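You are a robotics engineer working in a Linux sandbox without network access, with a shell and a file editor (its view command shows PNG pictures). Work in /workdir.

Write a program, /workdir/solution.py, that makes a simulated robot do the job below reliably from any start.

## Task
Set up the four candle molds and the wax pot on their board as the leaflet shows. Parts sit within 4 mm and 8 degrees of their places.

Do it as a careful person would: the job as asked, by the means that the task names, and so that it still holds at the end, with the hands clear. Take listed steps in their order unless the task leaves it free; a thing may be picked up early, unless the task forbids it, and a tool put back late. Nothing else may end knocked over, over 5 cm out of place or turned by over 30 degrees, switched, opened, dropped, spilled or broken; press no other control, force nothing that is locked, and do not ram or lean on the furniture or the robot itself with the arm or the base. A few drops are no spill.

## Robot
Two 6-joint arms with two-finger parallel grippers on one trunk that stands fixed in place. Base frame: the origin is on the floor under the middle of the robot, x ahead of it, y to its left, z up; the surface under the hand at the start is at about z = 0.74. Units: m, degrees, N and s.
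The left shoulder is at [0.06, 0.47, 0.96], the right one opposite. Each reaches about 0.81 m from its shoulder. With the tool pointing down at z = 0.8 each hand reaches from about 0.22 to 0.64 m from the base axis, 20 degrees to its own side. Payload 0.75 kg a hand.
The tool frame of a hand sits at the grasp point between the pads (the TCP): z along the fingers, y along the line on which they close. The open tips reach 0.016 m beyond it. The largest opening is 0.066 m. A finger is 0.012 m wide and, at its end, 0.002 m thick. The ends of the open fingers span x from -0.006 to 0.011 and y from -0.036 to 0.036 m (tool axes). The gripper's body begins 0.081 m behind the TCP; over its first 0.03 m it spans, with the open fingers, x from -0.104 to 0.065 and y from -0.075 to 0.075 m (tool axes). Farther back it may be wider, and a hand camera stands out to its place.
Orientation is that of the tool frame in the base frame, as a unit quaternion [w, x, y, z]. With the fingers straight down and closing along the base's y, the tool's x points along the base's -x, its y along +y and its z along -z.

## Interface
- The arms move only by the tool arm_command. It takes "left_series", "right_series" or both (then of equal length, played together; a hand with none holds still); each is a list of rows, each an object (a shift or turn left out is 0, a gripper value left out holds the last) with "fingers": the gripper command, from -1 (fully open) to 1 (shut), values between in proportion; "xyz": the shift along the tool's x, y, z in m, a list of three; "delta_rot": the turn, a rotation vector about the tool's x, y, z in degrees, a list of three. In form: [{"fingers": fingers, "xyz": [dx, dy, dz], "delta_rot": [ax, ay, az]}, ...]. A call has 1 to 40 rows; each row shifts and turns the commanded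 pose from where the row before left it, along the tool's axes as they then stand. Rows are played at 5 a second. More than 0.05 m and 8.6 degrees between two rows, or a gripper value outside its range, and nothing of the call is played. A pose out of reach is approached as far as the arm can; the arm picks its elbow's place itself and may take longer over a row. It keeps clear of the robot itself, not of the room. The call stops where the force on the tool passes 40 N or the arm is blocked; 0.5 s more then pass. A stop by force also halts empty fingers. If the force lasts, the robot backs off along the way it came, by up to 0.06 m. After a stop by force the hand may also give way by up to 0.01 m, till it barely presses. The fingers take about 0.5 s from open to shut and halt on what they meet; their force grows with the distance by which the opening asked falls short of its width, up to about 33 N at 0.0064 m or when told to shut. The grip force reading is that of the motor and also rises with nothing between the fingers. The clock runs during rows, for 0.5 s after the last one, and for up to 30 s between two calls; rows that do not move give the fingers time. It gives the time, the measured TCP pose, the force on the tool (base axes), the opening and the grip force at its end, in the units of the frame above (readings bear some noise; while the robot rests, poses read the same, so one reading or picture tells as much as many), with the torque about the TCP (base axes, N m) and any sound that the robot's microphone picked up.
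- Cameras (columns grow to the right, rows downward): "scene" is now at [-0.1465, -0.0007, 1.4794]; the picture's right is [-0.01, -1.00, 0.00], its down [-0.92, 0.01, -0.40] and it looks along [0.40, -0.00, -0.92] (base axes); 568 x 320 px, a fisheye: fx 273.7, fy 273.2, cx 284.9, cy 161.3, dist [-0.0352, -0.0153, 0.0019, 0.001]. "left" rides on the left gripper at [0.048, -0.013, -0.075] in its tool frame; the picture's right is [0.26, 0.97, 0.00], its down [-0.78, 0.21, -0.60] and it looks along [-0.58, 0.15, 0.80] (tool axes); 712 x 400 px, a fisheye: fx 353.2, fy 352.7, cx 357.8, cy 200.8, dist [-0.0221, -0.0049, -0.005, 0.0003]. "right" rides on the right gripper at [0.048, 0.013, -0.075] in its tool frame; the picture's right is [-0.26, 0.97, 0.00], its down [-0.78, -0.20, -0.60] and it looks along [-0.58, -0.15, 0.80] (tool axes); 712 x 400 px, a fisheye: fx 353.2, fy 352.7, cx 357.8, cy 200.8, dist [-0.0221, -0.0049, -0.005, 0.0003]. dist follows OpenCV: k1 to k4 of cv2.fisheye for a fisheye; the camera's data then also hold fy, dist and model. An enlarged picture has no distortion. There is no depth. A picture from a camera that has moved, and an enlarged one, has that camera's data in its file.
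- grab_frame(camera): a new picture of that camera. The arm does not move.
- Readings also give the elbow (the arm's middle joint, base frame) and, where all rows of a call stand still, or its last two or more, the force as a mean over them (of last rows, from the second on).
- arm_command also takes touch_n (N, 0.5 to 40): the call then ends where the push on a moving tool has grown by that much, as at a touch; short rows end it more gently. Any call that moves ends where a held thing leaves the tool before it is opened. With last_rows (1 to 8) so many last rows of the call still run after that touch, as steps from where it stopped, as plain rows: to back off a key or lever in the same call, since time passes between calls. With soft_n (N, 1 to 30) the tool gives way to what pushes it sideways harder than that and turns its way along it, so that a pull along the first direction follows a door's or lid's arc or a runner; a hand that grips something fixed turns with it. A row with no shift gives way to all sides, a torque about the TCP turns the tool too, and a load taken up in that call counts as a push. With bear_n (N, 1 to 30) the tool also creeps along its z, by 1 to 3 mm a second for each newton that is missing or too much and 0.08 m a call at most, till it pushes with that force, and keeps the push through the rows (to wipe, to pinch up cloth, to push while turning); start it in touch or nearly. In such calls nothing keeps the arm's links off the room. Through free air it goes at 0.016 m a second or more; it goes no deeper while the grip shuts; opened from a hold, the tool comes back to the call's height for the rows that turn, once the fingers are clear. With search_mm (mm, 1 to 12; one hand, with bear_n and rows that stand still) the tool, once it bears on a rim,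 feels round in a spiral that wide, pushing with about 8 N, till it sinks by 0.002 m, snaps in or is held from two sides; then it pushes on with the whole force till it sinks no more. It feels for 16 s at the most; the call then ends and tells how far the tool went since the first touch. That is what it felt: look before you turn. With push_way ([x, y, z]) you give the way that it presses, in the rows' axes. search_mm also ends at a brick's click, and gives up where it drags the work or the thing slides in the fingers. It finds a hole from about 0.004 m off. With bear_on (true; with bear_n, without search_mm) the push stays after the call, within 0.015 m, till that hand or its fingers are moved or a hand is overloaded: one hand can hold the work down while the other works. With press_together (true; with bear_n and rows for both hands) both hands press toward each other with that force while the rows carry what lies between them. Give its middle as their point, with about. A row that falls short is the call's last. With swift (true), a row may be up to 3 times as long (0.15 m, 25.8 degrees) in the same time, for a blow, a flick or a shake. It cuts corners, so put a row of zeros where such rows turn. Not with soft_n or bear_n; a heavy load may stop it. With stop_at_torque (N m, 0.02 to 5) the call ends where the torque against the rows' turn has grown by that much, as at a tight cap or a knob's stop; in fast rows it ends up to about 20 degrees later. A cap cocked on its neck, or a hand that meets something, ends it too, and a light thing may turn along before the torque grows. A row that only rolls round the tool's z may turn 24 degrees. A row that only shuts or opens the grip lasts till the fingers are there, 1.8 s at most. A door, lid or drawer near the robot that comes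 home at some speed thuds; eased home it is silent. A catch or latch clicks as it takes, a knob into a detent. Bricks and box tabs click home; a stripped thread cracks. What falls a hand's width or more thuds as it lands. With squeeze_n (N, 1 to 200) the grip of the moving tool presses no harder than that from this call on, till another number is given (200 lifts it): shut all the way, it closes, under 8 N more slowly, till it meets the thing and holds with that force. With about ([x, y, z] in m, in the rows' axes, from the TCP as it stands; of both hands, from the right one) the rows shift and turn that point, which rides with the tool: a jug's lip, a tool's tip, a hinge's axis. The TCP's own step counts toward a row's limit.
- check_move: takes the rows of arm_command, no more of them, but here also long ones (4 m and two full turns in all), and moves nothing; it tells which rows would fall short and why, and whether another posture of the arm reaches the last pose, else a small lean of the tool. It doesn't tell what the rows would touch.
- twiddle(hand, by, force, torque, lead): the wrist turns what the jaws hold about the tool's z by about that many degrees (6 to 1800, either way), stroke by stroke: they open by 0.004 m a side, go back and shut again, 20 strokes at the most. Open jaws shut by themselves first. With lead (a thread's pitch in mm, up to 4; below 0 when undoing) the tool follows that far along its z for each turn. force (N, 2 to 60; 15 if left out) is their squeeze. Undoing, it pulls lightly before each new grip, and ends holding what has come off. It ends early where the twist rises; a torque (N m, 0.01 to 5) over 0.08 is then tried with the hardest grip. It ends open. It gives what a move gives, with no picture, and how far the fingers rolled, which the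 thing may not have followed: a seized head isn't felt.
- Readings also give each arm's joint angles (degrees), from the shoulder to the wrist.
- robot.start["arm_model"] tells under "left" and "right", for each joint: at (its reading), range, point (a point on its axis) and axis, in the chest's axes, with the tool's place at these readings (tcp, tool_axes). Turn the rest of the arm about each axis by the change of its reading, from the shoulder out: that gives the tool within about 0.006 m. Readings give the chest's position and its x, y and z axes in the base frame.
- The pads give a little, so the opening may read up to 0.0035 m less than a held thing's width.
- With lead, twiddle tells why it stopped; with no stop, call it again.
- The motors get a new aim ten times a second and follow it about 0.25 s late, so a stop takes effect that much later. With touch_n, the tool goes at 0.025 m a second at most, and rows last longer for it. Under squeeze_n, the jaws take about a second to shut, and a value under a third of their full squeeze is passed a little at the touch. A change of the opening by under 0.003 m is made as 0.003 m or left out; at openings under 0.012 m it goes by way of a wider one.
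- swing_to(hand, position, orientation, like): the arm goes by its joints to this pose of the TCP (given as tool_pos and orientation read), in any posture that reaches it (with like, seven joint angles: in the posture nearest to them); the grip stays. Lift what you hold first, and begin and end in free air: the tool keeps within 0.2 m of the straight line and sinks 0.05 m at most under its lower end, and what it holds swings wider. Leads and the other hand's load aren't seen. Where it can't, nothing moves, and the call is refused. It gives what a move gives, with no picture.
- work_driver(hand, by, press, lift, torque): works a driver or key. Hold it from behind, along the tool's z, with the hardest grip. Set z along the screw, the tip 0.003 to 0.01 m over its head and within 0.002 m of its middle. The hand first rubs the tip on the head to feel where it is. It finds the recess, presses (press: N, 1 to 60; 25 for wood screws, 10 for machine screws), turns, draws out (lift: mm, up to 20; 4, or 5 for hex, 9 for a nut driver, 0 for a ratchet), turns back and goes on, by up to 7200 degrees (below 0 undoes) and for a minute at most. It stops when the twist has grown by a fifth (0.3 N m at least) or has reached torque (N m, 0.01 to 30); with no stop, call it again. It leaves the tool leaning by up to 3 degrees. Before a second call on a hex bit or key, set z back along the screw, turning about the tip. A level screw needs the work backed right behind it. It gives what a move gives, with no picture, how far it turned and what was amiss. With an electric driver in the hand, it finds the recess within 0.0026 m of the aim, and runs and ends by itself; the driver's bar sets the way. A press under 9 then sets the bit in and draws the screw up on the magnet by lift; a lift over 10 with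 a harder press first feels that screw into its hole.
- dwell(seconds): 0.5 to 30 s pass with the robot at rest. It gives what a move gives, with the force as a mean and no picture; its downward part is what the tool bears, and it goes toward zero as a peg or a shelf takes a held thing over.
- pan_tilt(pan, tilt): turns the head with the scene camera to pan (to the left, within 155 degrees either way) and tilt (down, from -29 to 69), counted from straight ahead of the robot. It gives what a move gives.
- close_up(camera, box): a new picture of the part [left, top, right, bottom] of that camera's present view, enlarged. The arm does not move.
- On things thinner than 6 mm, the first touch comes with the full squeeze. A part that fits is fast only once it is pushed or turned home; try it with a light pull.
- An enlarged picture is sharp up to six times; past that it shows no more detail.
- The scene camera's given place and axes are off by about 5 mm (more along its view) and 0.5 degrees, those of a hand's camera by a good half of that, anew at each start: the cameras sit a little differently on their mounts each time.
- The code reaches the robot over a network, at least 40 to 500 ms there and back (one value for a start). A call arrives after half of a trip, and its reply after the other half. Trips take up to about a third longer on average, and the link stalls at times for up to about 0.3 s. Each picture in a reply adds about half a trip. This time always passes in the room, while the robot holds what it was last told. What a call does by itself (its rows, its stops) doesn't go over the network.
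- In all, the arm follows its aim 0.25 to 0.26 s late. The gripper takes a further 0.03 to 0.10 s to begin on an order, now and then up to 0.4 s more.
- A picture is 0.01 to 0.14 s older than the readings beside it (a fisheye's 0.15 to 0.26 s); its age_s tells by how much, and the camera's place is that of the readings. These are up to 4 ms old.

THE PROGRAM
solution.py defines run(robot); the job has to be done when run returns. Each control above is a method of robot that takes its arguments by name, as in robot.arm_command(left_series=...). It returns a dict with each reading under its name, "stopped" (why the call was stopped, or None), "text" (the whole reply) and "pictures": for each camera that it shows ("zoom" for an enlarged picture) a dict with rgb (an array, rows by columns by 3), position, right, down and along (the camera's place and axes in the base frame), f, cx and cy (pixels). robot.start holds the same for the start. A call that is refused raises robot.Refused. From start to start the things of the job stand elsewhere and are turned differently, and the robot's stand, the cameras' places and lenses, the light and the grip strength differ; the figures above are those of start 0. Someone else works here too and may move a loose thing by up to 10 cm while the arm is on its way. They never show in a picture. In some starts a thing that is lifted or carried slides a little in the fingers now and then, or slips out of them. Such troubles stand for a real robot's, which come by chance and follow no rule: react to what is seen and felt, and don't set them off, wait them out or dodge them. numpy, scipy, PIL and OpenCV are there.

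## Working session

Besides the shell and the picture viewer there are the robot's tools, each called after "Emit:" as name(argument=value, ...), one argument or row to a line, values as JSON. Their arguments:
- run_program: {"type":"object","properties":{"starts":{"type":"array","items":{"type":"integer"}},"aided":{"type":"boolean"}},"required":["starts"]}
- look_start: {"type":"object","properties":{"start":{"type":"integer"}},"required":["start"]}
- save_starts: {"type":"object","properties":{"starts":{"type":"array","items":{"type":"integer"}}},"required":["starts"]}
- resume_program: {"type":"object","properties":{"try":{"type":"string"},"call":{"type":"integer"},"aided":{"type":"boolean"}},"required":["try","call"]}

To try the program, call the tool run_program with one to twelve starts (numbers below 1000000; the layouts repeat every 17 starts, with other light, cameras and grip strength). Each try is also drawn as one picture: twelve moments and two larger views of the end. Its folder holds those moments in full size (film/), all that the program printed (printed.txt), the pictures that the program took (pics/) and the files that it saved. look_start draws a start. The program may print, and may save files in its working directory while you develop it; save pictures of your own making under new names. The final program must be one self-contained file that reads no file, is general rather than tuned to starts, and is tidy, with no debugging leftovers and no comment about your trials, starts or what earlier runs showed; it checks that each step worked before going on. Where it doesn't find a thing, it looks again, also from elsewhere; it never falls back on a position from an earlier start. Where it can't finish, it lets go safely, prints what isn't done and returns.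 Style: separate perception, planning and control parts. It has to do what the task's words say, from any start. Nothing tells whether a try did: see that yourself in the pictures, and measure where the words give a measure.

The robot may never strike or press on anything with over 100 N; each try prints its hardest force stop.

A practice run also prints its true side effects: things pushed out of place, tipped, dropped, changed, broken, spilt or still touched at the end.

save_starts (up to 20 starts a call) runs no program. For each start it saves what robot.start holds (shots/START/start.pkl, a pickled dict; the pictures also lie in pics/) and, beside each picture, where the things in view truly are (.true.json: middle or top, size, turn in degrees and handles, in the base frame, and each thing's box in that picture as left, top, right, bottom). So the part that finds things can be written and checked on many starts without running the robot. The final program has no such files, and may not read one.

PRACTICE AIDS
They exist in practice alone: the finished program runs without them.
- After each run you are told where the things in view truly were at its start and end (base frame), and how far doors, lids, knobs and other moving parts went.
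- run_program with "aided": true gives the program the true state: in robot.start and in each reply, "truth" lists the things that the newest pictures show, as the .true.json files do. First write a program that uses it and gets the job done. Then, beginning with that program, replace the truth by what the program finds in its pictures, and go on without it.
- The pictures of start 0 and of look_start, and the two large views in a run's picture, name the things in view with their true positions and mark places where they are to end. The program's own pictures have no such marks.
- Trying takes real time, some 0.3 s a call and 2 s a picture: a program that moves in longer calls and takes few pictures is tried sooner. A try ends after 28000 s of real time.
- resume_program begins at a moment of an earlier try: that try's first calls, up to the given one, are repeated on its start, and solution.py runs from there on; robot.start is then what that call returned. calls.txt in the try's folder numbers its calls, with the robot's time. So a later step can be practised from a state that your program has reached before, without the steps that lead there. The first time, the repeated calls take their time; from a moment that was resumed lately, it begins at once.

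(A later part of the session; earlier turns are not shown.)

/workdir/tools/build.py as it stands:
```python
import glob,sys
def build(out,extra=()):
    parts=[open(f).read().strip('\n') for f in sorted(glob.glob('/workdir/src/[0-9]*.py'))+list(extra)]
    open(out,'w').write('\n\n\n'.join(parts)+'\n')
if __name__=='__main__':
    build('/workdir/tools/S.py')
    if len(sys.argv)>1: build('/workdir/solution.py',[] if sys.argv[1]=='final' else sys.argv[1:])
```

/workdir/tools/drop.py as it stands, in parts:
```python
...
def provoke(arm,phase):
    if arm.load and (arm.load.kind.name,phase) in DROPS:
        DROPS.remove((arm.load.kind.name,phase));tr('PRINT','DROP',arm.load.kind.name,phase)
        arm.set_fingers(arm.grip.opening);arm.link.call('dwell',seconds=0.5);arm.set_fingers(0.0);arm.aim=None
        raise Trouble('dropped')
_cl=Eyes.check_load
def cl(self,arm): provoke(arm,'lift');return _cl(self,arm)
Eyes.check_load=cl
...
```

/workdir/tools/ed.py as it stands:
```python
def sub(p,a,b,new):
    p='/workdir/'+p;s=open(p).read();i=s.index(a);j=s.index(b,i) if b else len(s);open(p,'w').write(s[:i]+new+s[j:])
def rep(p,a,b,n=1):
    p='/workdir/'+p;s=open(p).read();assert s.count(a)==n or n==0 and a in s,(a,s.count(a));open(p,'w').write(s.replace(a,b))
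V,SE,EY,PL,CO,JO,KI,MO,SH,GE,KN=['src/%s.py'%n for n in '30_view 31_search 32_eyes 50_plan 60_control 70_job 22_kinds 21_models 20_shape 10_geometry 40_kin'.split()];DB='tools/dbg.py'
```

Emit:
run_program(
  starts=[136,139,154,171],
  aided=true,
)

```text
start 136: the program ran to its end; ended at 167 s after 50 calls; force stops 0; side effects: mould cup1 is still touched; picture: runs/044_start136/film.png
truly, at the start (base frame, m): mold board middle [0.508, 0.045, 0.757], turned -84.0 degrees; floor seal middle [0.369, 0.117, 0.748], turned -171.0 degrees; side panel middle [0.502, 0.432, 0.794], turned 2.0 degrees; side panel middle [0.503, 0.39, 0.794], turned 2.0 degrees; side panel middle [0.504, 0.348, 0.794], turned 2.0 degrees; side panel middle [0.506, 0.306, 0.794], turned 2.0 degrees; clamp collar middle [0.291, 0.22, 0.752], turned -100.0 degrees; long bridge middle [0.449, 0.535, 0.749], turned -179.0 degrees; long wick pin middle [0.291, 0.44, 0.801], turned -110.0 degrees; votive mold middle [0.384, -0.289, 0.765], turned 55.0 degrees; short wick pin middle [0.364, -0.109, 0.78], turned -2.0 degrees; wick bar middle [0.318, -0.229, 0.749], turned -96.0 degrees; votive mold middle [0.528, -0.323, 0.765], turned -150.0 degrees; short wick pin middle [0.289, -0.152, 0.78], turned -134.0 degrees; wick bar middle [0.425, -0.409, 0.749], turned -49.0 degrees; votive mold middle [0.489, -0.219, 0.765], turned 165.0 degrees
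truly, at the end (base frame, m): mold board middle [0.508, 0.045, 0.757], turned -84.0 degrees; floor seal middle [0.369, 0.117, 0.748], turned -171.0 degrees; side panel middle [0.502, 0.432, 0.794], turned 2.0 degrees; side panel middle [0.503, 0.39, 0.794], turned 2.0 degrees; side panel middle [0.504, 0.348, 0.794], turned 2.0 degrees; side panel middle [0.506, 0.306, 0.794], turned 2.0 degrees; clamp collar middle [0.291, 0.22, 0.752], turned -100.0 degrees; long bridge middle [0.449, 0.535, 0.749], turned -179.0 degrees; long wick pin middle [0.291, 0.44, 0.801], turned -110.0 degrees; votive mold middle [0.384, -0.289, 0.765], turned 55.0 degrees; short wick pin middle [0.364, -0.109, 0.78], turned -2.0 degrees; wick bar middle [0.318, -0.229, 0.749], turned -96.0 degrees; votive mold middle [0.515, -0.029, 0.807], turned -39.0 degrees; short wick pin middle [0.289, -0.152, 0.78], turned -134.0 degrees; wick bar middle [0.425, -0.409, 0.749], turned -49.0 degrees; votive mold middle [0.489, -0.219, 0.765], turned 165.0 degrees
EXC TypeError('cl() takes 2 positional arguments but 3 were given')
placed 0 calls 50 t 167.3 cpu 29

start 139: the program ran to its end; ended at 174 s after 49 calls; force stops 0; side effects: mould cup2 is still touched; picture: runs/044_start139/film.png
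truly, at the start (base frame, m): mold board middle [0.487, 0.039, 0.757], turned -88.0 degrees; floor seal middle [0.38, 0.127, 0.748], turned -91.0 degrees; side panel middle [0.581, 0.428, 0.794], turned -33.0 degrees; side panel middle [0.558, 0.393, 0.794], turned -33.0 degrees; side panel middle [0.535, 0.358, 0.794], turned -33.0 degrees; side panel middle [0.513, 0.322, 0.794], turned -33.0 degrees; clamp collar middle [0.353, 0.215, 0.752], turned -61.0 degrees; long bridge middle [0.29, 0.32, 0.749], turned 63.0 degrees; long wick pin middle [0.355, 0.476, 0.801], turned -78.0 degrees; votive mold middle [0.301, -0.186, 0.765], turned -66.0 degrees; short wick pin middle [0.364, 0.031, 0.78], turned 55.0 degrees; wick bar middle [0.325, -0.12, 0.749], turned 4.0 degrees; votive mold middle [0.397, -0.284, 0.765], turned 116.0 degrees; short wick pin middle [0.283, -0.073, 0.78], turned -109.0 degrees; wick bar middle [0.306, -0.441, 0.749], turned -12.0 degrees; votive mold middle [0.322, -0.342, 0.765], turned 92.0 degrees
truly, at the end (base frame, m): mold board middle [0.487, 0.039, 0.757], turned -88.0 degrees; floor seal middle [0.38, 0.127, 0.748], turned -91.0 degrees; side panel middle [0.581, 0.428, 0.794], turned -33.0 degrees; side panel middle [0.558, 0.393, 0.794], turned -33.0 degrees; side panel middle [0.535, 0.358, 0.794], turned -33.0 degrees; side panel middle [0.513, 0.322, 0.794], turned -33.0 degrees; clamp collar middle [0.353, 0.215, 0.752], turned -61.0 degrees; long bridge middle [0.29, 0.32, 0.749], turned 63.0 degrees; long wick pin middle [0.355, 0.476, 0.801], turned -78.0 degrees; votive mold middle [0.301, -0.186, 0.765], turned -66.0 degrees; short wick pin middle [0.364, 0.031, 0.78], turned 55.0 degrees; wick bar middle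 [0.325, -0.12, 0.749], turned 4.0 degrees; votive mold middle [0.397, -0.284, 0.765], turned 116.0 degrees; short wick pin middle [0.283, -0.073, 0.78], turned -109.0 degrees; wick bar middle [0.306, -0.441, 0.749], turned -12.0 degrees; votive mold middle [0.488, -0.035, 0.803], turned -116.0 degrees
EXC TypeError('cl() takes 2 positional arguments but 3 were given')
placed 0 calls 49 t 173.6 cpu 29

start 154: the program ran to its end; ended at 238 s after 72 calls; force stops 0; side effects: mould pad is still touched; picture: runs/044_start154/film.png
truly, at the start (base frame, m): mold board middle [0.503, -0.039, 0.757], turned -92.0 degrees; floor seal middle [0.393, -0.047, 0.748], turned -55.0 degrees; side panel middle [0.496, 0.382, 0.794], turned -16.0 degrees; side panel middle [0.485, 0.342, 0.794], turned -16.0 degrees; side panel middle [0.473, 0.302, 0.794], turned -16.0 degrees; side panel middle [0.461, 0.261, 0.794], turned -16.0 degrees; clamp collar middle [0.354, 0.15, 0.752], turned 56.0 degrees; long bridge middle [0.604, 0.271, 0.749], turned -76.0 degrees; long wick pin middle [0.349, 0.328, 0.801], turned -116.0 degrees; votive mold middle [0.607, -0.304, 0.765], turned 132.0 degrees; short wick pin middle [0.312, 0.017, 0.78], turned 155.0 degrees; wick bar middle [0.386, -0.234, 0.749], turned -146.0 degrees; votive mold middle [0.488, -0.562, 0.765], turned -113.0 degrees; short wick pin middle [0.405, -0.131, 0.78], turned -47.0 degrees; wick bar middle [0.349, -0.451, 0.749], turned 83.0 degrees; votive mold middle [0.512, -0.306, 0.765], turned -113.0 degrees
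truly, at the end (base frame, m): mold board middle [0.503, -0.039, 0.757], turned -92.0 degrees; floor seal middle [0.507, 0.111, 0.797], turned -1.0 degrees; side panel middle [0.496, 0.382, 0.794], turned -16.0 degrees; side panel middle [0.485, 0.342, 0.794], turned -16.0 degrees; side panel middle [0.473, 0.302, 0.794], turned -16.0 degrees; side panel middle [0.461, 0.261, 0.794], turned -16.0 degrees; clamp collar middle [0.354, 0.15, 0.752], turned 56.0 degrees; long bridge middle [0.604, 0.271, 0.749], turned -76.0 degrees; long wick pin middle [0.349, 0.328, 0.801], turned -116.0 degrees; votive mold middle [0.607, -0.304, 0.765], turned 132.0 degrees; short wick pin middle [0.312, 0.017, 0.78], turned 155.0 degrees; wick bar middle [0.386, -0.234, 0.749], turned -146.0 degrees; votive mold middle [0.488, -0.562, 0.765], turned -113.0 degrees; short wick pin middle [0.405, -0.131, 0.78], turned -47.0 degrees; wick bar middle [0.349, -0.451, 0.749], turned 83.0 degrees; votive mold middle [0.512, -0.306, 0.765], turned -113.0 degrees
Setback: dropped.
EXC TypeError('cl() takes 2 positional arguments but 3 were given')
placed 0 calls 72 t 237.6 cpu 49

start 171: the program ran to its end; ended at 420 s after 124 calls; force stops 0; side effects: mould side2 is still touched; picture: runs/044_start171/film.png
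truly, at the start (base frame, m): mold board middle [0.503, -0.039, 0.757], turned -92.0 degrees; floor seal middle [0.393, -0.047, 0.748], turned -55.0 degrees; side panel middle [0.497, 0.382, 0.794], turned -16.0 degrees; side panel middle [0.485, 0.342, 0.794], turned -16.0 degrees; side panel middle [0.473, 0.302, 0.794], turned -16.0 degrees; side panel middle [0.461, 0.261, 0.794], turned -16.0 degrees; clamp collar middle [0.354, 0.15, 0.752], turned 56.0 degrees; long bridge middle [0.604, 0.271, 0.749], turned -76.0 degrees; long wick pin middle [0.349, 0.328, 0.801], turned -116.0 degrees; votive mold middle [0.607, -0.305, 0.765], turned 132.0 degrees; short wick pin middle [0.312, 0.017, 0.78], turned 155.0 degrees; wick bar middle [0.386, -0.234, 0.749], turned -147.0 degrees; votive mold middle [0.488, -0.562, 0.765], turned -113.0 degrees; short wick pin middle [0.405, -0.131, 0.78], turned -47.0 degrees; wick bar middle [0.349, -0.451, 0.749], turned 83.0 degrees; votive mold middle [0.512, -0.306, 0.765], turned -113.0 degrees
truly, at the end (base frame, m): mold board middle [0.503, -0.039, 0.757], turned -92.0 degrees; floor seal middle [0.508, 0.112, 0.776], turned 0.0 degrees; side panel middle [0.497, 0.382, 0.794], turned -16.0 degrees; side panel middle [0.485, 0.342, 0.794], turned -16.0 degrees; side panel middle [0.535, 0.111, 0.85], turned 89.0 degrees; side panel middle [0.461, 0.261, 0.794], turned -16.0 degrees; clamp collar middle [0.354, 0.15, 0.752], turned 56.0 degrees; long bridge middle [0.604, 0.271, 0.749], turned -76.0 degrees; long wick pin middle [0.349, 0.328, 0.801], turned -116.0 degrees; votive mold middle [0.607, -0.305, 0.765], turned 132.0 degrees; short wick pin middle [0.312, 0.017, 0.78], turned 155.0 degrees; wick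 bar middle [0.386, -0.234, 0.749], turned -147.0 degrees; votive mold middle [0.488, -0.562, 0.765], turned -113.0 degrees; short wick pin middle [0.405, -0.131, 0.78], turned -47.0 degrees; wick bar middle [0.349, -0.451, 0.749], turned 83.0 degrees; votive mold middle [0.512, -0.306, 0.765], turned -113.0 degrees
Setback: dropped.
Placed a floor seal.
Setback: dropped.
EXC TypeError('cl() takes 2 positional arguments but 3 were given')
placed 1 calls 124 t 419.2 cpu 96
```

```bash
cd /workdir/tools; python3 - <<'E'
from ed import *
rep('tools/drop.py',"def cl(self,arm): provoke(arm,'lift');return _cl(self,arm)","def cl(self,arm,*a):\n    if not a: provoke(arm,'lift')\n    return _cl(self,arm,*a)")
E
python3 build.py dbg.py drop.py
```

```text
(no output)
```

Emit:
run_program(
  starts=[136,139,155,173],
  aided=true,
)

```text
start 136: the program ran to its end; ended at 1179 s after 447 calls; force stops 0; side effects: none; picture: runs/045_start136/film.png
truly, at the start (base frame, m): mold board middle [0.508, 0.045, 0.757], turned -84.0 degrees; floor seal middle [0.369, 0.117, 0.748], turned -171.0 degrees; side panel middle [0.502, 0.432, 0.794], turned 2.0 degrees; side panel middle [0.503, 0.39, 0.794], turned 2.0 degrees; side panel middle [0.504, 0.348, 0.794], turned 2.0 degrees; side panel middle [0.506, 0.306, 0.794], turned 2.0 degrees; clamp collar middle [0.291, 0.22, 0.752], turned -100.0 degrees; long bridge middle [0.449, 0.535, 0.749], turned -179.0 degrees; long wick pin middle [0.291, 0.44, 0.801], turned -110.0 degrees; votive mold middle [0.384, -0.289, 0.765], turned 55.0 degrees; short wick pin middle [0.364, -0.109, 0.78], turned -2.0 degrees; wick bar middle [0.318, -0.229, 0.749], turned -96.0 degrees; votive mold middle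 [0.528, -0.323, 0.765], turned -150.0 degrees; short wick pin middle [0.289, -0.152, 0.78], turned -134.0 degrees; wick bar middle [0.425, -0.409, 0.749], turned -49.0 degrees; votive mold middle [0.489, -0.219, 0.765], turned 165.0 degrees
truly, at the end (base frame, m): mold board middle [0.508, 0.045, 0.757], turned -84.0 degrees; floor seal middle [0.369, 0.117, 0.748], turned -171.0 degrees; side panel middle [0.502, 0.432, 0.794], turned 2.0 degrees; side panel middle [0.503, 0.39, 0.794], turned 2.0 degrees; side panel middle [0.504, 0.348, 0.794], turned 2.0 degrees; side panel middle [0.506, 0.306, 0.794], turned 2.0 degrees; clamp collar middle [0.291, 0.22, 0.752], turned -100.0 degrees; long bridge middle [0.449, 0.535, 0.749], turned -179.0 degrees; long wick pin middle [0.291, 0.44, 0.801], turned -110.0 degrees; votive mold middle [0.509, 0.039, 0.773], turned -180.0 degrees; short wick pin middle [0.51, 0.038, 0.792], turned 4.0 degrees; wick bar middle [0.509, 0.038, 0.803], turned 6.0 degrees; votive mold middle [0.516, -0.028, 0.773], turned -41.0 degrees; short wick pin middle [0.516, -0.028, 0.792], turned -68.0 degrees; wick bar middle [0.516, -0.028, 0.803], turned 11.0 degrees; votive mold middle [0.503, 0.107, 0.773], turned -70.0 degrees
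Placed a votive mold.
Placed a votive mold.
Placed a votive mold.
Placed a short wick pin.
Placed a short wick pin.
Placed a short wick pin.
Setback: dropped.
Setback: dropped.
Placed a wick bar.
Placed a wick bar.
Placed a wick bar.
Setback: the wax pot isn't where it was.
Setback: dropped.
Setback: dropped.
Placed a wax pot.
All parts are in place.
placed 10 calls 447 t 1178.5 cpu 337

start 139: the program ran to its end; ended at 1305 s after 438 calls; force stops 0; side effects: none; picture: runs/045_start139/film.png
truly, at the start (base frame, m): mold board middle [0.487, 0.039, 0.757], turned -88.0 degrees; floor seal middle [0.38, 0.127, 0.748], turned -91.0 degrees; side panel middle [0.581, 0.428, 0.794], turned -33.0 degrees; side panel middle [0.558, 0.393, 0.794], turned -33.0 degrees; side panel middle [0.535, 0.358, 0.794], turned -33.0 degrees; side panel middle [0.513, 0.322, 0.794], turned -33.0 degrees; clamp collar middle [0.353, 0.215, 0.752], turned -61.0 degrees; long bridge middle [0.29, 0.32, 0.749], turned 63.0 degrees; long wick pin middle [0.355, 0.476, 0.801], turned -78.0 degrees; votive mold middle [0.301, -0.186, 0.765], turned -66.0 degrees; short wick pin middle [0.364, 0.031, 0.78], turned 55.0 degrees; wick bar middle [0.325, -0.12, 0.749], turned 4.0 degrees; votive mold middle [0.397, -0.284, 0.765], turned 116.0 degrees; short wick pin middle [0.283, -0.073, 0.78], turned -109.0 degrees; wick bar middle [0.306, -0.441, 0.749], turned -12.0 degrees; votive mold middle [0.322, -0.342, 0.765], turned 92.0 degrees
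truly, at the end (base frame, m): mold board middle [0.487, 0.039, 0.757], turned -88.0 degrees; floor seal middle [0.38, 0.127, 0.748], turned -91.0 degrees; side panel middle [0.581, 0.428, 0.794], turned -33.0 degrees; side panel middle [0.558, 0.393, 0.794], turned -33.0 degrees; side panel middle [0.535, 0.358, 0.794], turned -33.0 degrees; side panel middle [0.513, 0.322, 0.794], turned -33.0 degrees; clamp collar middle [0.353, 0.215, 0.752], turned -61.0 degrees; long bridge middle [0.29, 0.32, 0.749], turned 63.0 degrees; long wick pin middle [0.355, 0.476, 0.801], turned -78.0 degrees; votive mold middle [0.485, 0.102, 0.773], turned -125.0 degrees; short wick pin middle [0.486, 0.101, 0.792], turned 71.0 degrees; wick bar middle [0.486, 0.1, 0.803], turned 2.0 degrees; votive mold middle [0.487, 0.033, 0.773], turned 58.0 degrees; short wick pin middle [0.487, 0.033, 0.792], turned -94.0 degrees; wick bar middle [0.489, -0.035, 0.803], turned 1.0 degrees; votive mold middle [0.489, -0.036, 0.773], turned -116.0 degrees
Placed a votive mold.
Placed a votive mold.
Placed a votive mold.
Placed a short wick pin.
Placed a short wick pin.
Placed a short wick pin.
Setback: dropped.
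Setback: the wick bar isn't where it was.
Setback: the wick bar has slid far in the fingers.
Setback: dropped.
Placed a wick bar.
Placed a wick bar.
Placed a wick bar.
Setback: dropped.
Setback: dropped.
Placed a wax pot.
All parts are in place.
placed 10 calls 438 t 1304.4 cpu 405

start 155: the program ran to its end; ended at 1099 s after 422 calls; force stops 0; side effects: none; picture: runs/045_start155/film.png
truly, at the start (base frame, m): mold board middle [0.44, 0.1, 0.757], turned -90.0 degrees; floor seal middle [0.345, 0.08, 0.748], turned 91.0 degrees; side panel middle [0.498, 0.536, 0.794], turned 7.0 degrees; side panel middle [0.503, 0.494, 0.794], turned 7.0 degrees; side panel middle [0.508, 0.452, 0.794], turned 7.0 degrees; side panel middle [0.513, 0.41, 0.794], turned 7.0 degrees; clamp collar middle [0.337, 0.298, 0.752], turned -88.0 degrees; long bridge middle [0.547, 0.286, 0.749], turned -55.0 degrees; long wick pin middle [0.343, 0.406, 0.801], turned -71.0 degrees; votive mold middle [0.447, -0.142, 0.765], turned -102.0 degrees; short wick pin middle [0.268, -0.014, 0.78], turned 155.0 degrees; wick bar middle [0.359, -0.287, 0.749], turned 53.0 degrees; votive mold middle [0.329, -0.395, 0.765], turned -23.0 degrees; short wick pin middle [0.326, 0.211, 0.78], turned -177.0 degrees; wick bar middle [0.298, -0.143, 0.749], turned 66.0 degrees; votive mold middle [0.343, -0.03, 0.765], turned -77.0 degrees
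truly, at the end (base frame, m): mold board middle [0.44, 0.1, 0.757], turned -90.0 degrees; floor seal middle [0.44, 0.25, 0.776], turned 180.0 degrees; side panel middle [0.413, 0.25, 0.798], turned -90.0 degrees; side panel middle [0.441, 0.277, 0.798], turned 0.0 degrees; side panel middle [0.468, 0.25, 0.798], turned -90.0 degrees; side panel middle [0.44, 0.223, 0.798], turned 0.0 degrees; clamp collar middle [0.44, 0.25, 0.85], turned 90.0 degrees; long bridge middle [0.44, 0.25, 0.857], turned 90.0 degrees; long wick pin middle [0.44, 0.25, 0.831], turned 177.0 degrees; votive mold middle [0.447, -0.142, 0.765], turned -102.0 degrees; short wick pin middle [0.268, -0.014, 0.78], turned 155.0 degrees; wick bar middle [0.359, -0.287, 0.749], turned 53.0 degrees; votive mold middle [0.329, -0.395, 0.765], turned -23.0 degrees; short wick pin middle [0.326, 0.211, 0.78], turned -177.0 degrees; wick bar middle [0.298, -0.143, 0.749], turned 66.0 degrees; votive mold middle [0.343, -0.03, 0.765], turned -77.0 degrees
Setback: dropped.
Placed a floor seal.
Setback: dropped.
Placed a wide panel.
Placed a wide panel.
Setback: dropped.
Placed a narrow panel.
Placed a narrow panel.
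Setback: dropped.
Placed a collar.
Setback: dropped.
Placed a bridge.
Setback: dropped.
Placed a long wick pin.
All parts are in place.
placed 8 calls 422 t 1099.3 cpu 263

start 173: the program ran to its end; ended at 1547 s after 621 calls; force stops 0; side effects: mould wick1 on the floor; picture: runs/045_start173/film.png
truly, at the start (base frame, m): mold board middle [0.487, 0.039, 0.757], turned -88.0 degrees; floor seal middle [0.38, 0.127, 0.748], turned -91.0 degrees; side panel middle [0.581, 0.428, 0.794], turned -33.0 degrees; side panel middle [0.558, 0.393, 0.794], turned -33.0 degrees; side panel middle [0.536, 0.357, 0.794], turned -33.0 degrees; side panel middle [0.513, 0.322, 0.794], turned -33.0 degrees; clamp collar middle [0.353, 0.215, 0.752], turned -62.0 degrees; long bridge middle [0.29, 0.32, 0.749], turned 63.0 degrees; long wick pin middle [0.355, 0.476, 0.801], turned -78.0 degrees; votive mold middle [0.301, -0.186, 0.765], turned -66.0 degrees; short wick pin middle [0.364, 0.031, 0.78], turned 55.0 degrees; wick bar middle [0.325, -0.12, 0.749], turned 4.0 degrees; votive mold middle [0.397, -0.284, 0.765], turned 116.0 degrees; short wick pin middle [0.283, -0.073, 0.78], turned -109.0 degrees; wick bar middle [0.306, -0.441, 0.749], turned -12.0 degrees; votive mold middle [0.321, -0.342, 0.765], turned 92.0 degrees
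truly, at the end (base frame, m): mold board middle [0.486, 0.041, 0.757], turned -88.0 degrees; floor seal middle [0.481, 0.191, 0.776], turned -179.0 degrees; side panel middle [0.453, 0.19, 0.798], turned -88.0 degrees; side panel middle [0.289, -0.05, 0.742], turned -180.0 degrees; side panel middle [0.509, 0.192, 0.798], turned -88.0 degrees; side panel middle [0.483, 0.163, 0.785], turned 2.0 degrees; clamp collar middle [0.353, 0.215, 0.752], turned -62.0 degrees; long bridge middle [0.29, 0.32, 0.749], turned 63.0 degrees; long wick pin middle [0.355, 0.476, 0.801], turned -78.0 degrees; votive mold middle [0.301, -0.186, 0.765], turned -66.0 degrees; short wick pin middle [0.364, 0.031, 0.78], turned 55.0 degrees; wick bar middle [0.327, -0.124, 0.749], turned 13.0 degrees; votive mold middle [0.397, -0.284, 0.765], turned 116.0 degrees; short wick pin middle [0.397, -0.243, 0.01], turned -33.0 degrees; wick bar middle [0.306, -0.441, 0.749], turned -12.0 degrees; votive mold middle [0.321, -0.342, 0.765], turned 92.0 degrees
Setback: dropped.
Placed a floor seal.
Setback: dropped.
Setback: stopped in row 9 (left hand): the held thing left the tool; the commanded pose is now the measured one.
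Placed a wide panel.
Placed a wide panel.
Setback: dropped.
Setback: the fingers missed the narrow panel.
Setback: the narrow panel isn't where it was.
Setback: the narrow panel doesn't go in.
Setback: the narrow panel doesn't go in.
Setback: the narrow panel doesn't go in.
SKIP narrow panel
Giving up: too many setbacks.
Not in place: 1 x narrow panel, 1 x bridge, 1 x long wick pin
placed 3 calls 621 t 1546.9 cpu 296
```

```bash
cd /workdir/runs/045_start173; awk '$1>=150' trace.txt | cut -c1-210 | grep -v "settle\|set_fingers" | head -150
```

```text
 151  499.6       lower n3 to 0.0 off(0.7 -0.5 -0.9) @(-149.7 -27.0 7.1)(-0.1 -0.2 -0.1) F[-2  1  0] 
 154  503.2   FIND_SEATED l b1.00/308(0.2 0.4 -0.0) | wide p 0.76/223 @(-149.8 -27.5 8.0)(0.1 0.5 0.0) ERR (0.4 0.7 0.0) yaw 0.0 tilt 0.5/0 1.0s 0.7623318385650224
 154  503.2   PRINT Placed a wide panel.
 154  503.2 fill narrow panel (-122.7 0.0 8.0)
 154  503.2   take l lean0 c0.0 w4 q[ 17  32  86   3  62 -18]
 156  508.4     FIND_PART l r0.86/396(0.1 -0.4 0.4) | narrow 0.86/204 @(-282.7 37.3 2.2)(-0.2 0.2 54.8) ERR (-1.0 0.6 -1.8) yaw -0.2 tilt 0.2/0 0.8s 
 163  520.4     CHECK_LOAD l L0.75/252 dh(-2.0 -1.1 0.0)(-0.7 1.3 -0.1) @(-283.5 34.2 36.6)(-0.1 1.8 54.6) ERR (-0.7 -0.2 -2.4) yaw -0.4 tilt 1.8/0 1.6s 
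 163  520.4   insert l lean0 c0.0 w4 q[35 40 69  3 70 36]
 164  529.2     pass_gate (100.0)
 164  529.2       PRINT DROP narrow panel hover
 167  532.9 PRINT Setback: dropped.
 167  532.9 recover 
 178  562.3 FALLEN narrow panel 0.44 moved (66.5 -10.7 -108.9) lean 63  33.5s
 178  562.3 fill narrow panel (-122.7 0.0 8.0)
 178  562.3   take l lean28 c3.1 w4 q[ 49  63  38 -26  77 148]
 181  599.1     FIND_PART l | narrow 0.42/300 @(-109.6 54.4 8.9)(60.6 -17.6 27.0)  0.7s 
 191  620.7 PRINT Setback: the fingers missed the narrow panel.
 191  620.7 recover 
 194  633.1 fill narrow panel (-122.7 0.0 8.0)
 194  633.1   take l lean20 c0.7 w4 q[ 45  56  49 -18  70 -37]
 196  648.0     FIND_PART l | narrow 0.40/309 @(-109.6 59.8 11.1)(61.4 -22.7 -146.8)  0.7s RAISED
 196  648.0 PRINT Setback: the narrow panel isn't where it was.
 196  648.0 recover 
 206  678.7 FALLEN narrow panel 0.43 moved (61.4 5.3 -101.5) lean 92  32.5s
 210  714.8    narrow panel LOST
 210  714.8 SURVEY 1.8s
 212  724.1    narrow panel LOST
 212  724.1 SCAN 0.8s
 214  729.3    narrow panel LOST
 214  729.3 SCAN 1.1s
 216  735.8    narrow panel LOST
 216  735.8 SCAN 0.5s
 219  746.7    narrow panel LOST
 219  746.7 SCAN 0.6s
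 222  757.1    narrow panel (586.4 314.7 742.0)(71.1 90.0) 
 222  757.1 SCAN 0.7s
 222  757.1 fill narrow panel (-122.7 0.0 8.0)
 222  757.1   take l lean5 c0.0 w4 q[  9  40  71   1  73 -25]
 225  764.6     FIND_PART l r0.86/421(-0.5 0.1 -0.1) | narrow 0.77/181 @(-351.8 84.9 2.0)(-0.3 0.4 54.8) ERR (-0.7 0.9 -2.0) yaw -0.2 tilt 0.4/0 0.9s 
 231  775.4     CHECK_LOAD l L0.87/220 dh(0.1 0.1 0.1)(-0.0 0.2 -0.1) @(-351.5 86.7 38.6)(-0.2 0.0 54.7) ERR (-1.4 0.5 -2.4) yaw -0.3 tilt 0.2/0 1.4s 
 231  775.4   insert l lean5 c0.0 w4 q[  37   36   76   -1   63 -141]
 233  792.7     pass_gate (100.0)
 234  792.7       WATCH l L0.83/217 dh(-0.6 -0.1 -0.1)(0.1 -0.0 0.2) @(-122.2 1.4 121.8)(-0.1 0.0 -90.0) ERR (-0.3 1.2 1.8) yaw -0.0 tilt 0.1/0 b0.70/420(-0.5 0.1 0.1) | wide p 0.71/178 @(-150.1 27.9 5.7)(-0.3 
 236  796.8       WATCH l L0.83/215 dh(-0.0 -0.0 0.0)(-0.0 0.0 0.0) @(-123.3 -0.1 110.8)(-0.0 0.2 -90.1) ERR (-0.1 1.8 1.8) yaw -0.1 tilt 0.2/0 b0.74/421(-0.0 -0.0 -0.0) | wide p 0.67/179 @(-150.1 27.9 5.7)(-0.
 242  810.6       lower n6 to 39.0 off(0.9 -1.3 40.2) @(-121.6 1.1 48.2)(-0.1 -0.1 -90.0) F[ 4 -2  1] 
 242  810.6     pass_gate (36.0)
 243  810.6       WATCH l b0.64/324(-0.1 0.5 -0.1) | floor  0.00/270 @(-149.7 -0.5 28.1)(-0.2 0.2 0.2) ERR (0.4 0.3 -0.4) yaw 0.2 tilt 0.3/0 0.6s 
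 250  823.3       lower n2 to 23.0 off(2.2 -8.0 34.1) @(-114.6 1.2 42.1)(-1.0 -0.9 -90.0) F[-4  1  2] 
 252  824.9       WATCH l L0.87/209 dh(0.8 0.8 -0.0)(0.5 -0.5 -0.0) @(-120.0 -0.7 50.0)(-0.7 0.4 -90.1) ERR (-0.5 1.4 2.0) yaw -0.1 tilt 0.8/1 b0.64/319(-0.1 -0.3 0.2) | floor  0.00/270 @(-149.7 -0.5 28.1)(-0.2
 260  839.4       lower n1 to 23.0 off(0.3 -5.0 37.6) @(-118.0 -1.0 45.6)(-0.7 -0.3 -90.1) F[ 0 -3  4] 
 262  840.9       WATCH l L0.85/207 dh(0.3 0.4 -0.0)(0.3 -0.1 0.0) @(-119.3 -1.6 50.7)(-0.4 0.0 -90.1) ERR (-0.5 1.2 1.7) yaw -0.1 tilt 0.4/1 b0.65/324(-0.1 -0.1 0.1) | floor  0.01/309 @(-149.7 -0.5 28.1)(-0.2 
 272  858.6       lower n2 to 23.0 off(3.2 -8.9 34.7) @(-114.4 2.7 42.7)(-1.3 -1.1 -89.9) F[-1 -2  6] 
 274  860.1       WATCH l L0.88/203 dh(0.8 -0.2 -0.0)(-0.1 -0.5 -0.1) @(-119.6 -0.6 48.8)(-0.2 0.4 -90.4) ERR (0.3 0.5 1.8) yaw -0.4 tilt 0.5/0 b0.64/324(0.0 0.4 -0.2) | floor  0.00/273 @(-149.7 -0.5 28.1)(-0.2
 281  873.2       lower n2 to 23.0 off(4.0 -8.7 34.5) @(-113.2 2.4 42.5)(-1.3 -1.2 -89.9) F[ 0 -1  5] 
 283  874.7       WATCH l L0.85/199 dh(0.7 0.5 -0.0)(0.3 -0.4 0.0) @(-119.8 -4.2 49.6)(-0.5 0.4 -90.2) ERR (-0.0 1.0 1.6) yaw -0.2 tilt 0.7/0 b0.67/332(-0.0 -0.4 0.0) | floor  0.01/392 @(-149.7 -0.5 28.1)(-0.2 
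 294  894.6       lower n2 to 23.0 off(3.6 -8.0 34.7) @(-114.0 3.3 42.7)(-1.2 -1.2 -90.1) F[-1  0  5] 
 296  896.2       WATCH l L0.88/147 dh(1.2 -0.8 -0.0)(-0.5 -0.7 -0.0) @(-121.5 0.6 50.2)(0.2 0.7 -90.1) ERR (-0.3 1.0 1.1) yaw -0.1 tilt 0.7/0 b0.69/330(-0.2 0.4 -0.1) | floor  0.00/270 @(-149.7 -0.5 28.1)(-0.2
 305  912.7       lower n2 to 23.0 off(4.8 -8.4 35.2) @(-115.5 3.5 43.2)(-1.3 -1.2 -90.1) F[-1  0  6] 
 307  914.4       WATCH l L0.84/192 dh(0.6 0.6 -0.0)(0.4 -0.4 0.0) @(-119.4 -1.9 48.5)(-0.7 0.2 -90.1) ERR (0.2 1.0 1.5) yaw -0.1 tilt 0.7/1 b0.68/329(0.4 -0.1 0.2) | floor  0.00/392 @(-149.7 -0.5 28.1)(-0.2 0.
 319  936.2       lower n2 to 23.0 off(2.7 -8.9 34.9) @(-113.7 0.4 42.9)(-1.2 -1.1 -90.4) F[-2  0  5] 
 321  937.7       WATCH l L0.84/190 dh(0.7 0.2 -0.0)(0.1 -0.4 -0.1) @(-119.7 -3.6 48.9)(-0.4 0.3 -90.2) ERR (0.2 0.4 0.9) yaw -0.2 tilt 0.5/0 b0.65/365(-0.0 0.5 -0.1) | floor  0.01/393 @(-149.7 -0.5 28.1)(-0.2 
 333  958.5       lower n2 to 23.0 off(3.2 -9.1 34.7) @(-113.2 2.5 42.7)(-1.4 -1.1 -90.0) F[-1 -2  7] 
 334  960.0 PRINT Setback: the narrow panel doesn't go in.
 334  960.0 recover 
 337  965.0   FIND_LOAD l L0.90/191 dh(0.3 -1.2 0.2)(-0.7 -0.2 0.1) @(-120.0 -1.7 134.3)(0.5 0.3 -90.3) ERR (-0.4 1.4 1.3) yaw -0.3 tilt 0.6/1 0.3s True
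 337  965.0 fill narrow panel (-122.7 0.0 8.0)
 337  965.0   hand_over l lean38 c0.0 w4 q[ 61  29  77 -30  47  23] -> r lean51 c0.0 w4 q[35 47 60 52 71 62]
 340  981.0     CHECK_LOAD l L0.83/215 dh(-5.1 -0.5 0.1)(-0.3 3.1 -0.0) @(69.4 -16.9 133.7)(-22.7 -39.2 26.2) ERR (-1.3 1.0 2.6) yaw 0.2 tilt 42.5/43 1.6s 
 343  992.2     FIND_PART r | narrow 0.61/282 @(71.1 -17.7 134.8)(-22.7 -39.4 -153.8) ERR (0.4 0.1 2.6) yaw 0.2 tilt 42.6/43 0.9s 
 353 1014.1     CHECK_LOAD r L0.84/133 dh(-0.2 -0.0 0.3)(-0.1 1.6 -0.0) @(71.3 -17.3 135.2)(-24.8 -40.6 -154.9) ERR (-0.6 -0.0 1.1) yaw -0.9 tilt 44.2/43 1.4s 
 353 1014.1   hand_over r lean30 c0.0 w4 q[ 44  34  65  27  64 121] -> l lean45 c0.0 w4 q[ 41  19  91  45  40 115]
 355 1020.6     CHECK_LOAD r L0.82/130 dh(0.2 0.1 -0.3)(0.2 -1.5 0.2) @(89.2 -62.9 186.2)(-58.6 -13.1 -169.4) ERR (-0.7 0.8 2.1) yaw 0.6 tilt 58.8/59 1.5s 
 357 1029.8     FIND_PART l | narrow 0.82/354 @(88.3 -61.2 187.0)(-58.5 -13.2 -170.1) ERR (-1.7 2.5 2.0) yaw -0.1 tilt 58.8/59 0.9s 
 365 1048.5     CHECK_LOAD l L0.78/284 dh(0.4 0.1 0.1)(0.0 -0.1 -0.0) @(87.3 -61.6 186.9)(-58.2 -13.0 -170.3) ERR (-1.5 2.1 1.0) yaw -0.3 tilt 58.5/58 1.2s 
 365 1048.5   insert l lean15 c0.0 w4 q[ 39  32  85 -10  52  47]
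 367 1061.4     pass_gate (100.0)
 368 1061.4       WATCH l L0.79/286 dh(-0.0 -0.1 -0.0)(-0.0 0.0 0.1) @(-122.4 -1.0 122.5)(-0.1 0.0 90.3) ERR (-0.3 0.8 0.5) yaw 0.3 tilt 0.1/0 b0.47/231(0.7 0.7 0.0) | wide p 0.83/225 @(-150.2 28.0 5.7)(-0.3 2.
 371 1067.2       WATCH l L0.80/283 dh(-0.0 -0.0 -0.0)(0.0 0.0 -0.0) @(-123.9 0.0 109.5)(0.2 0.1 89.9) ERR (-0.6 0.8 0.5) yaw -0.1 tilt 0.2/0 b0.47/239(0.2 0.3 -0.0) | wide p 0.79/283 @(-150.2 28.0 5.6)(-0.3 2.
 381 1087.8       lower n6 to 39.0 off(0.8 -2.6 38.8) @(-120.4 1.5 46.8)(-0.3 -0.3 90.0) F[ 4 -4  1] 
 381 1087.8     pass_gate (36.0)
 382 1087.8       WATCH l b0.51/186(-0.0 -0.2 0.1) | floor  0.00/115 @(-149.7 -0.5 28.1)(-0.2 0.2 0.2) ERR (0.4 0.3 -0.4) yaw 1.2 tilt 0.3/0 0.3s 
 387 1097.4       lower n2 to 23.0 off(4.9 -7.9 35.2) @(-114.7 3.9 43.2)(-1.4 -1.4 90.0) F[ 2 -2  6] 
 389 1099.1       WATCH l L0.85/240 dh(0.1 -0.8 0.1)(-0.5 0.0 0.0) @(-119.4 -1.0 48.5)(-0.8 -0.2 90.0) ERR (0.1 0.7 0.5) yaw 0.0 tilt 0.8/1 b0.62/186(0.1 0.1 0.0) | floor  0.00/111 @(-149.7 -0.5 28.1)(-0.2 0.2 
 401 1119.8       lower n2 to 23.0 off(5.3 -9.4 35.0) @(-113.5 3.8 43.0)(-1.4 -1.5 90.1) F[ 1 -2  7] 
 403 1121.4       WATCH l L0.86/235 dh(0.6 -0.7 0.1)(-0.5 -0.3 0.0) @(-119.3 -1.5 47.5)(-0.9 -0.4 89.9) ERR (0.1 2.0 0.5) yaw -0.1 tilt 1.0/1 b0.59/188(-0.1 -0.3 0.0) | floor  0.00/106 @(-149.7 -0.5 28.1)(-0.2 
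 414 1139.6       lower n1 to 23.0 off(0.7 -5.3 37.3) @(-118.1 0.3 45.3)(-0.7 -0.6 89.7) F[ 3 -3  3] 
 416 1141.4       WATCH l L0.85/238 dh(0.3 0.3 0.0)(0.1 -0.1 0.1) @(-119.8 -1.9 50.7)(-0.3 -0.4 90.1) ERR (0.1 1.6 0.7) yaw 0.1 tilt 0.5/0 b0.58/187(0.1 0.3 -0.1) | floor  0.00/109 @(-149.7 -0.5 28.1)(-0.2 0.2 
 428 1161.9       lower n2 to 23.0 off(4.2 -8.9 35.3) @(-113.0 2.5 43.3)(-1.4 -1.4 89.7) F[ 3 -3  8] 
 430 1163.5       WATCH l L0.84/234 dh(0.1 0.3 0.0)(0.1 -0.0 -0.0) @(-119.4 -3.2 48.4)(-0.1 -0.1 89.8) ERR (-0.3 1.6 0.4) yaw -0.2 tilt 0.1/1 b0.56/189(-0.1 0.2 0.1) | floor  0.00/107 @(-149.7 -0.5 28.1)(-0.2 0
 442 1184.6       lower n2 to 23.0 off(3.6 -8.4 35.3) @(-113.6 3.3 43.3)(-1.2 -1.3 89.8) F[ 2 -3  8] 
 444 1186.2       WATCH l L0.81/242 dh(0.3 -0.0 0.0)(-0.0 -0.1 0.0) @(-119.3 -0.3 48.8)(-0.2 -0.1 89.9) ERR (-0.4 1.4 0.8) yaw -0.1 tilt 0.3/1 b0.59/190(-0.1 0.1 -0.1) | floor  0.00/116 @(-149.7 -0.5 28.1)(-0.2
 456 1207.5       lower n2 to 23.0 off(3.4 -9.1 35.6) @(-114.7 2.1 43.6)(-1.2 -1.3 89.7) F[ 0 -3  8] 
 458 1209.1       WATCH l L0.86/236 dh(0.0 -0.0 0.0)(-0.0 0.0 0.0) @(-119.7 -2.3 49.4)(-0.5 -0.1 90.0) ERR (0.1 1.5 0.4) yaw 0.0 tilt 0.5/1 b0.58/190(-0.1 0.1 0.1) | floor  0.00/110 @(-149.7 -0.5 28.1)(-0.2 0.2
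 470 1230.0       lower n2 to 23.0 off(4.5 -8.6 35.6) @(-113.9 2.2 43.6)(-1.2 -1.3 89.8) F[-2  1  7] 
 472 1231.5       WATCH l L0.85/233 dh(-0.0 0.0 0.0)(-0.0 0.0 -0.0) @(-119.5 -2.7 48.3)(-0.2 -0.1 89.7) ERR (0.5 2.0 0.3) yaw -0.3 tilt 0.3/1 b0.58/190(-0.1 0.3 -0.2) | floor  0.00/107 @(-149.7 -0.5 28.1)(-0.2 
 484 1252.8       lower n2 to 23.0 off(3.9 -9.0 36.1) @(-113.3 3.2 44.1)(-1.3 -1.4 89.7) F[-2  0  5] 
 485 1254.3 PRINT Setback: the narrow panel doesn't go in.
 485 1254.3 recover 
 488 1259.3   FIND_LOAD l L0.75/287 dh(-2.2 0.7 -0.2)(0.5 1.1 -0.1) @(-118.9 -2.8 136.0)(0.2 1.1 89.3) ERR (-0.5 1.0 0.0) yaw 0.3 tilt 1.1/1 1.6s True
 488 1259.3 fill narrow panel (-122.7 0.0 8.0)
 488 1259.3   hand_over l lean47 c0.0 w4 q[ 38  34  73  53  60 118] -> r lean36 c0.0 w4 q[ 39  39  65  36  73 125]
 491 1274.4     CHECK_LOAD l L0.85/286 dh(0.0 0.3 0.0)(0.2 0.0 -0.1) @(118.1 -82.3 155.6)(-60.5 14.3 -148.1) ERR (-0.4 1.6 1.1) yaw -0.1 tilt 60.7/61 1.2s 
 493 1283.2     FIND_PART r | narrow 0.72/287 @(119.2 -82.6 158.2)(-60.6 13.8 -148.0) ERR (-0.4 0.1 1.6) yaw -0.0 tilt 60.8/61 0.6s 
 503 1304.9     CHECK_LOAD r L0.84/130 dh(-0.9 0.1 0.3)(0.1 1.3 0.0) @(119.4 -82.8 160.2)(-61.8 13.9 -146.6) ERR (-0.7 0.7 0.7) yaw 1.4 tilt 62.0/61 1.3s 
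 503 1304.9   hand_over r lean42 c0.0 w4 q[40 36 68 42 63 71] -> l lean42 c0.0 w4 q[ 64  22  84 -34  47  27]
 505 1312.1     CHECK_LOAD r L0.84/128 dh(0.5 -0.1 -0.2)(-0.0 -0.7 -0.0) @(74.6 -37.3 181.1)(-37.8 -49.1 -162.6) ERR (-0.6 -0.1 1.3) yaw -0.6 tilt 54.3/54 1.1s 
 507 1321.2     FIND_PART l | narrow 0.88/180 @(73.8 -35.7 183.1)(-37.4 -48.8 17.6) ERR (-1.3 1.5 2.5) yaw -0.4 tilt 54.0/54 0.7s 
 516 1341.1     CHECK_LOAD l L0.86/99 dh(0.3 0.0 -0.3)(0.2 0.6 0.4) @(73.5 -35.4 183.5)(-36.5 -48.6 18.4) ERR (-1.0 1.8 2.2) yaw 0.4 tilt 53.6/54 1.1s 
 516 1341.1   insert l lean15 c0.0 w4 q[32 51 50 11 91 31]
 517 1351.1     pass_gate (100.0)
 518 1351.1       WATCH l L0.96/102 dh(0.0 -0.0 0.1)(-0.1 -0.0 -0.3) @(-122.6 -1.0 121.7)(-0.2 -0.0 89.6) ERR (-0.6 1.7 1.7) yaw -0.4 tilt 0.2/1 b0.57/421(0.5 -0.2 0.0) | wide p 0.80/89 @(-150.3 27.9 5.7)(-0.4 
 522 1358.9       WATCH l L0.86/100 dh(0.1 0.0 0.0)(0.0 -0.4 -0.1) @(-124.3 1.7 112.2)(-0.1 -0.4 89.8) ERR (-1.3 1.1 1.2) yaw -0.2 tilt 0.5/1 b0.57/421(-0.5 -0.2 0.0) | wide p 0.80/101 @(-150.5 27.9 5.7)(-0.4 2
 531 1381.0       lower n7 to 39.0 off(-0.4 -2.4 39.6) @(-121.2 1.7 47.6)(-0.2 -0.1 89.9) F[-1  1  2] 
 531 1381.0     pass_gate (36.0)
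 532 1381.0       WATCH l b0.63/329(0.0 0.3 -0.0) | floor  0.04/149 @(-149.7 -0.5 28.1)(-0.2 0.2 0.2) ERR (0.4 0.3 -0.4) yaw 1.2 tilt 0.3/0 0.4s 
 536 1388.4       lower n1 to 23.0 off(1.2 -4.1 38.3) @(-118.6 0.3 46.3)(-0.7 -0.6 89.7) F[ 9 -6  8] 
 538 1389.9       WATCH l L0.96/98 dh(-0.8 -0.5 -0.1)(-0.3 0.8 0.0) @(-121.9 -1.1 52.6)(-0.4 0.4 90.3) ERR (-0.1 0.0 1.6) yaw -0.7 tilt 0.6/0 b0.56/360(0.3 -0.2 -0.1) | floor  0.05/141 @(-149.7 -0.5 28.1)(-0.2 
 541 1396.6       lower n2 to 23.0 off(3.0 -7.5 36.8) @(-115.4 1.6 44.8)(-1.3 -1.2 89.9) F[ 4 -3 10] 
 543 1398.2       WATCH l L0.94/128 dh(-1.1 -0.6 0.0)(-0.4 0.7 -0.0) @(-120.0 -2.8 48.7)(-0.5 0.5 89.8) ERR (-0.2 0.4 1.7) yaw -0.2 tilt 0.7/1 b0.61/327(0.0 0.2 0.1) | floor  0.00/113 @(-149.7 -0.5 28.1)(-0.2 0
 555 1419.1       lower n2 to 23.0 off(2.4 -8.7 36.7) @(-114.7 1.9 44.7)(-1.3 -1.3 89.8) F[ 6 -4 10] 
 557 1420.7       WATCH l L0.88/128 dh(-1.0 -0.3 0.0)(-0.2 0.7 -0.0) @(-120.1 -3.6 49.1)(-0.2 0.8 89.8) ERR (-0.1 0.9 1.1) yaw -0.2 tilt 0.8/1 b0.65/355(-0.2 -0.2 -0.0) | floor  0.00/112 @(-149.7 -0.5 28.1)(-0.
 568 1439.2       lower n1 to 23.0 off(0.9 -5.9 37.7) @(-116.0 -0.6 45.7)(-0.8 -0.7 89.7) F[ 7 -5  9] 
 570 1440.8       WATCH l L0.88/128 dh(-0.7 0.5 0.0)(0.3 0.4 -0.0) @(-120.1 -3.0 49.1)(0.1 0.4 89.9) ERR (-0.7 1.2 1.1) yaw -0.1 tilt 0.4/0 b0.65/355(0.5 0.2 0.1) | floor  0.00/113 @(-149.7 -0.5 28.1)(-0.2 0.2 
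 577 1453.3       lower n1 to 23.0 off(1.0 -2.8 38.5) @(-119.3 0.9 46.5)(-0.6 -0.3 89.8) F[ 1 -1  6] 
 579 1454.8       WATCH l L0.86/133 dh(-0.1 0.7 0.0)(0.4 0.1 -0.1) @(-121.5 1.4 54.7)(0.2 -0.2 90.2) ERR (-0.2 1.0 0.7) yaw -0.8 tilt 0.3/1 b0.56/369(-0.5 0.3 -0.2) | floor  0.00/137 @(-149.7 -0.5 28.1)(-0.2 0.
 584 1464.5       lower n2 to 23.0 off(4.3 -7.3 37.6) @(-116.6 3.0 45.6)(-1.2 -1.3 89.9) F[ 5 -4 13] 
 586 1466.0       WATCH l L0.85/97 dh(-0.9 -0.2 0.0)(-0.1 0.5 -0.1) @(-125.1 -1.1 49.9)(0.0 0.6 90.3) ERR (0.0 1.1 0.9) yaw -0.7 tilt 0.6/1 b0.54/409(-0.2 -0.1 0.1) | floor  0.00/110 @(-149.7 -0.5 28.1)(-0.2 0.
 596 1484.2       lower n2 to 23.0 off(3.5 -6.9 37.2) @(-115.6 1.2 45.2)(-1.3 -1.2 89.8) F[ 4 -4 11] 
 598 1485.7       WATCH l L0.83/132 dh(-0.6 -0.6 -0.0)(-0.4 0.4 0.1) @(-120.2 -3.1 49.9)(-0.4 0.4 90.0) ERR (-0.4 1.1 0.9) yaw -1.0 tilt 0.6/1 b0.65/345(0.4 -0.0 -0.1) | floor  0.00/120 @(-149.7 -0.5 28.1)(-0.2
 609 1504.6       lower n1 to 23.0 off(0.2 -5.0 37.9) @(-117.5 -0.4 45.9)(-0.6 -0.4 89.7) F[ 0 -2  6] 
 610 1506.1 PRINT Setback: the narrow panel doesn't go in.
 610 1506.1 PRINT SKIP narrow panel
 610 1506.1 PRINT Giving up: too many setbacks.
 614 1528.0 set_down l lean15 c0.0 w4 q[  70   36   81  -14   59 -104]
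 617 1533.5   lower n3 to 0.0 off(2.1 -3.8 2.7) @(34.1 -198.3 2.7)(-0.7 -0.3 -92.0) F[0 1 7] 
 619 1536.9   SOUND ['heard: thud']
 621 1546.9 PRINT Not in place: 1 x narrow panel, 1 x bridge, 1 x long wick pin
 621 1546.9 PRINT placed 3 calls 621 t 1546.9 cpu 296
```

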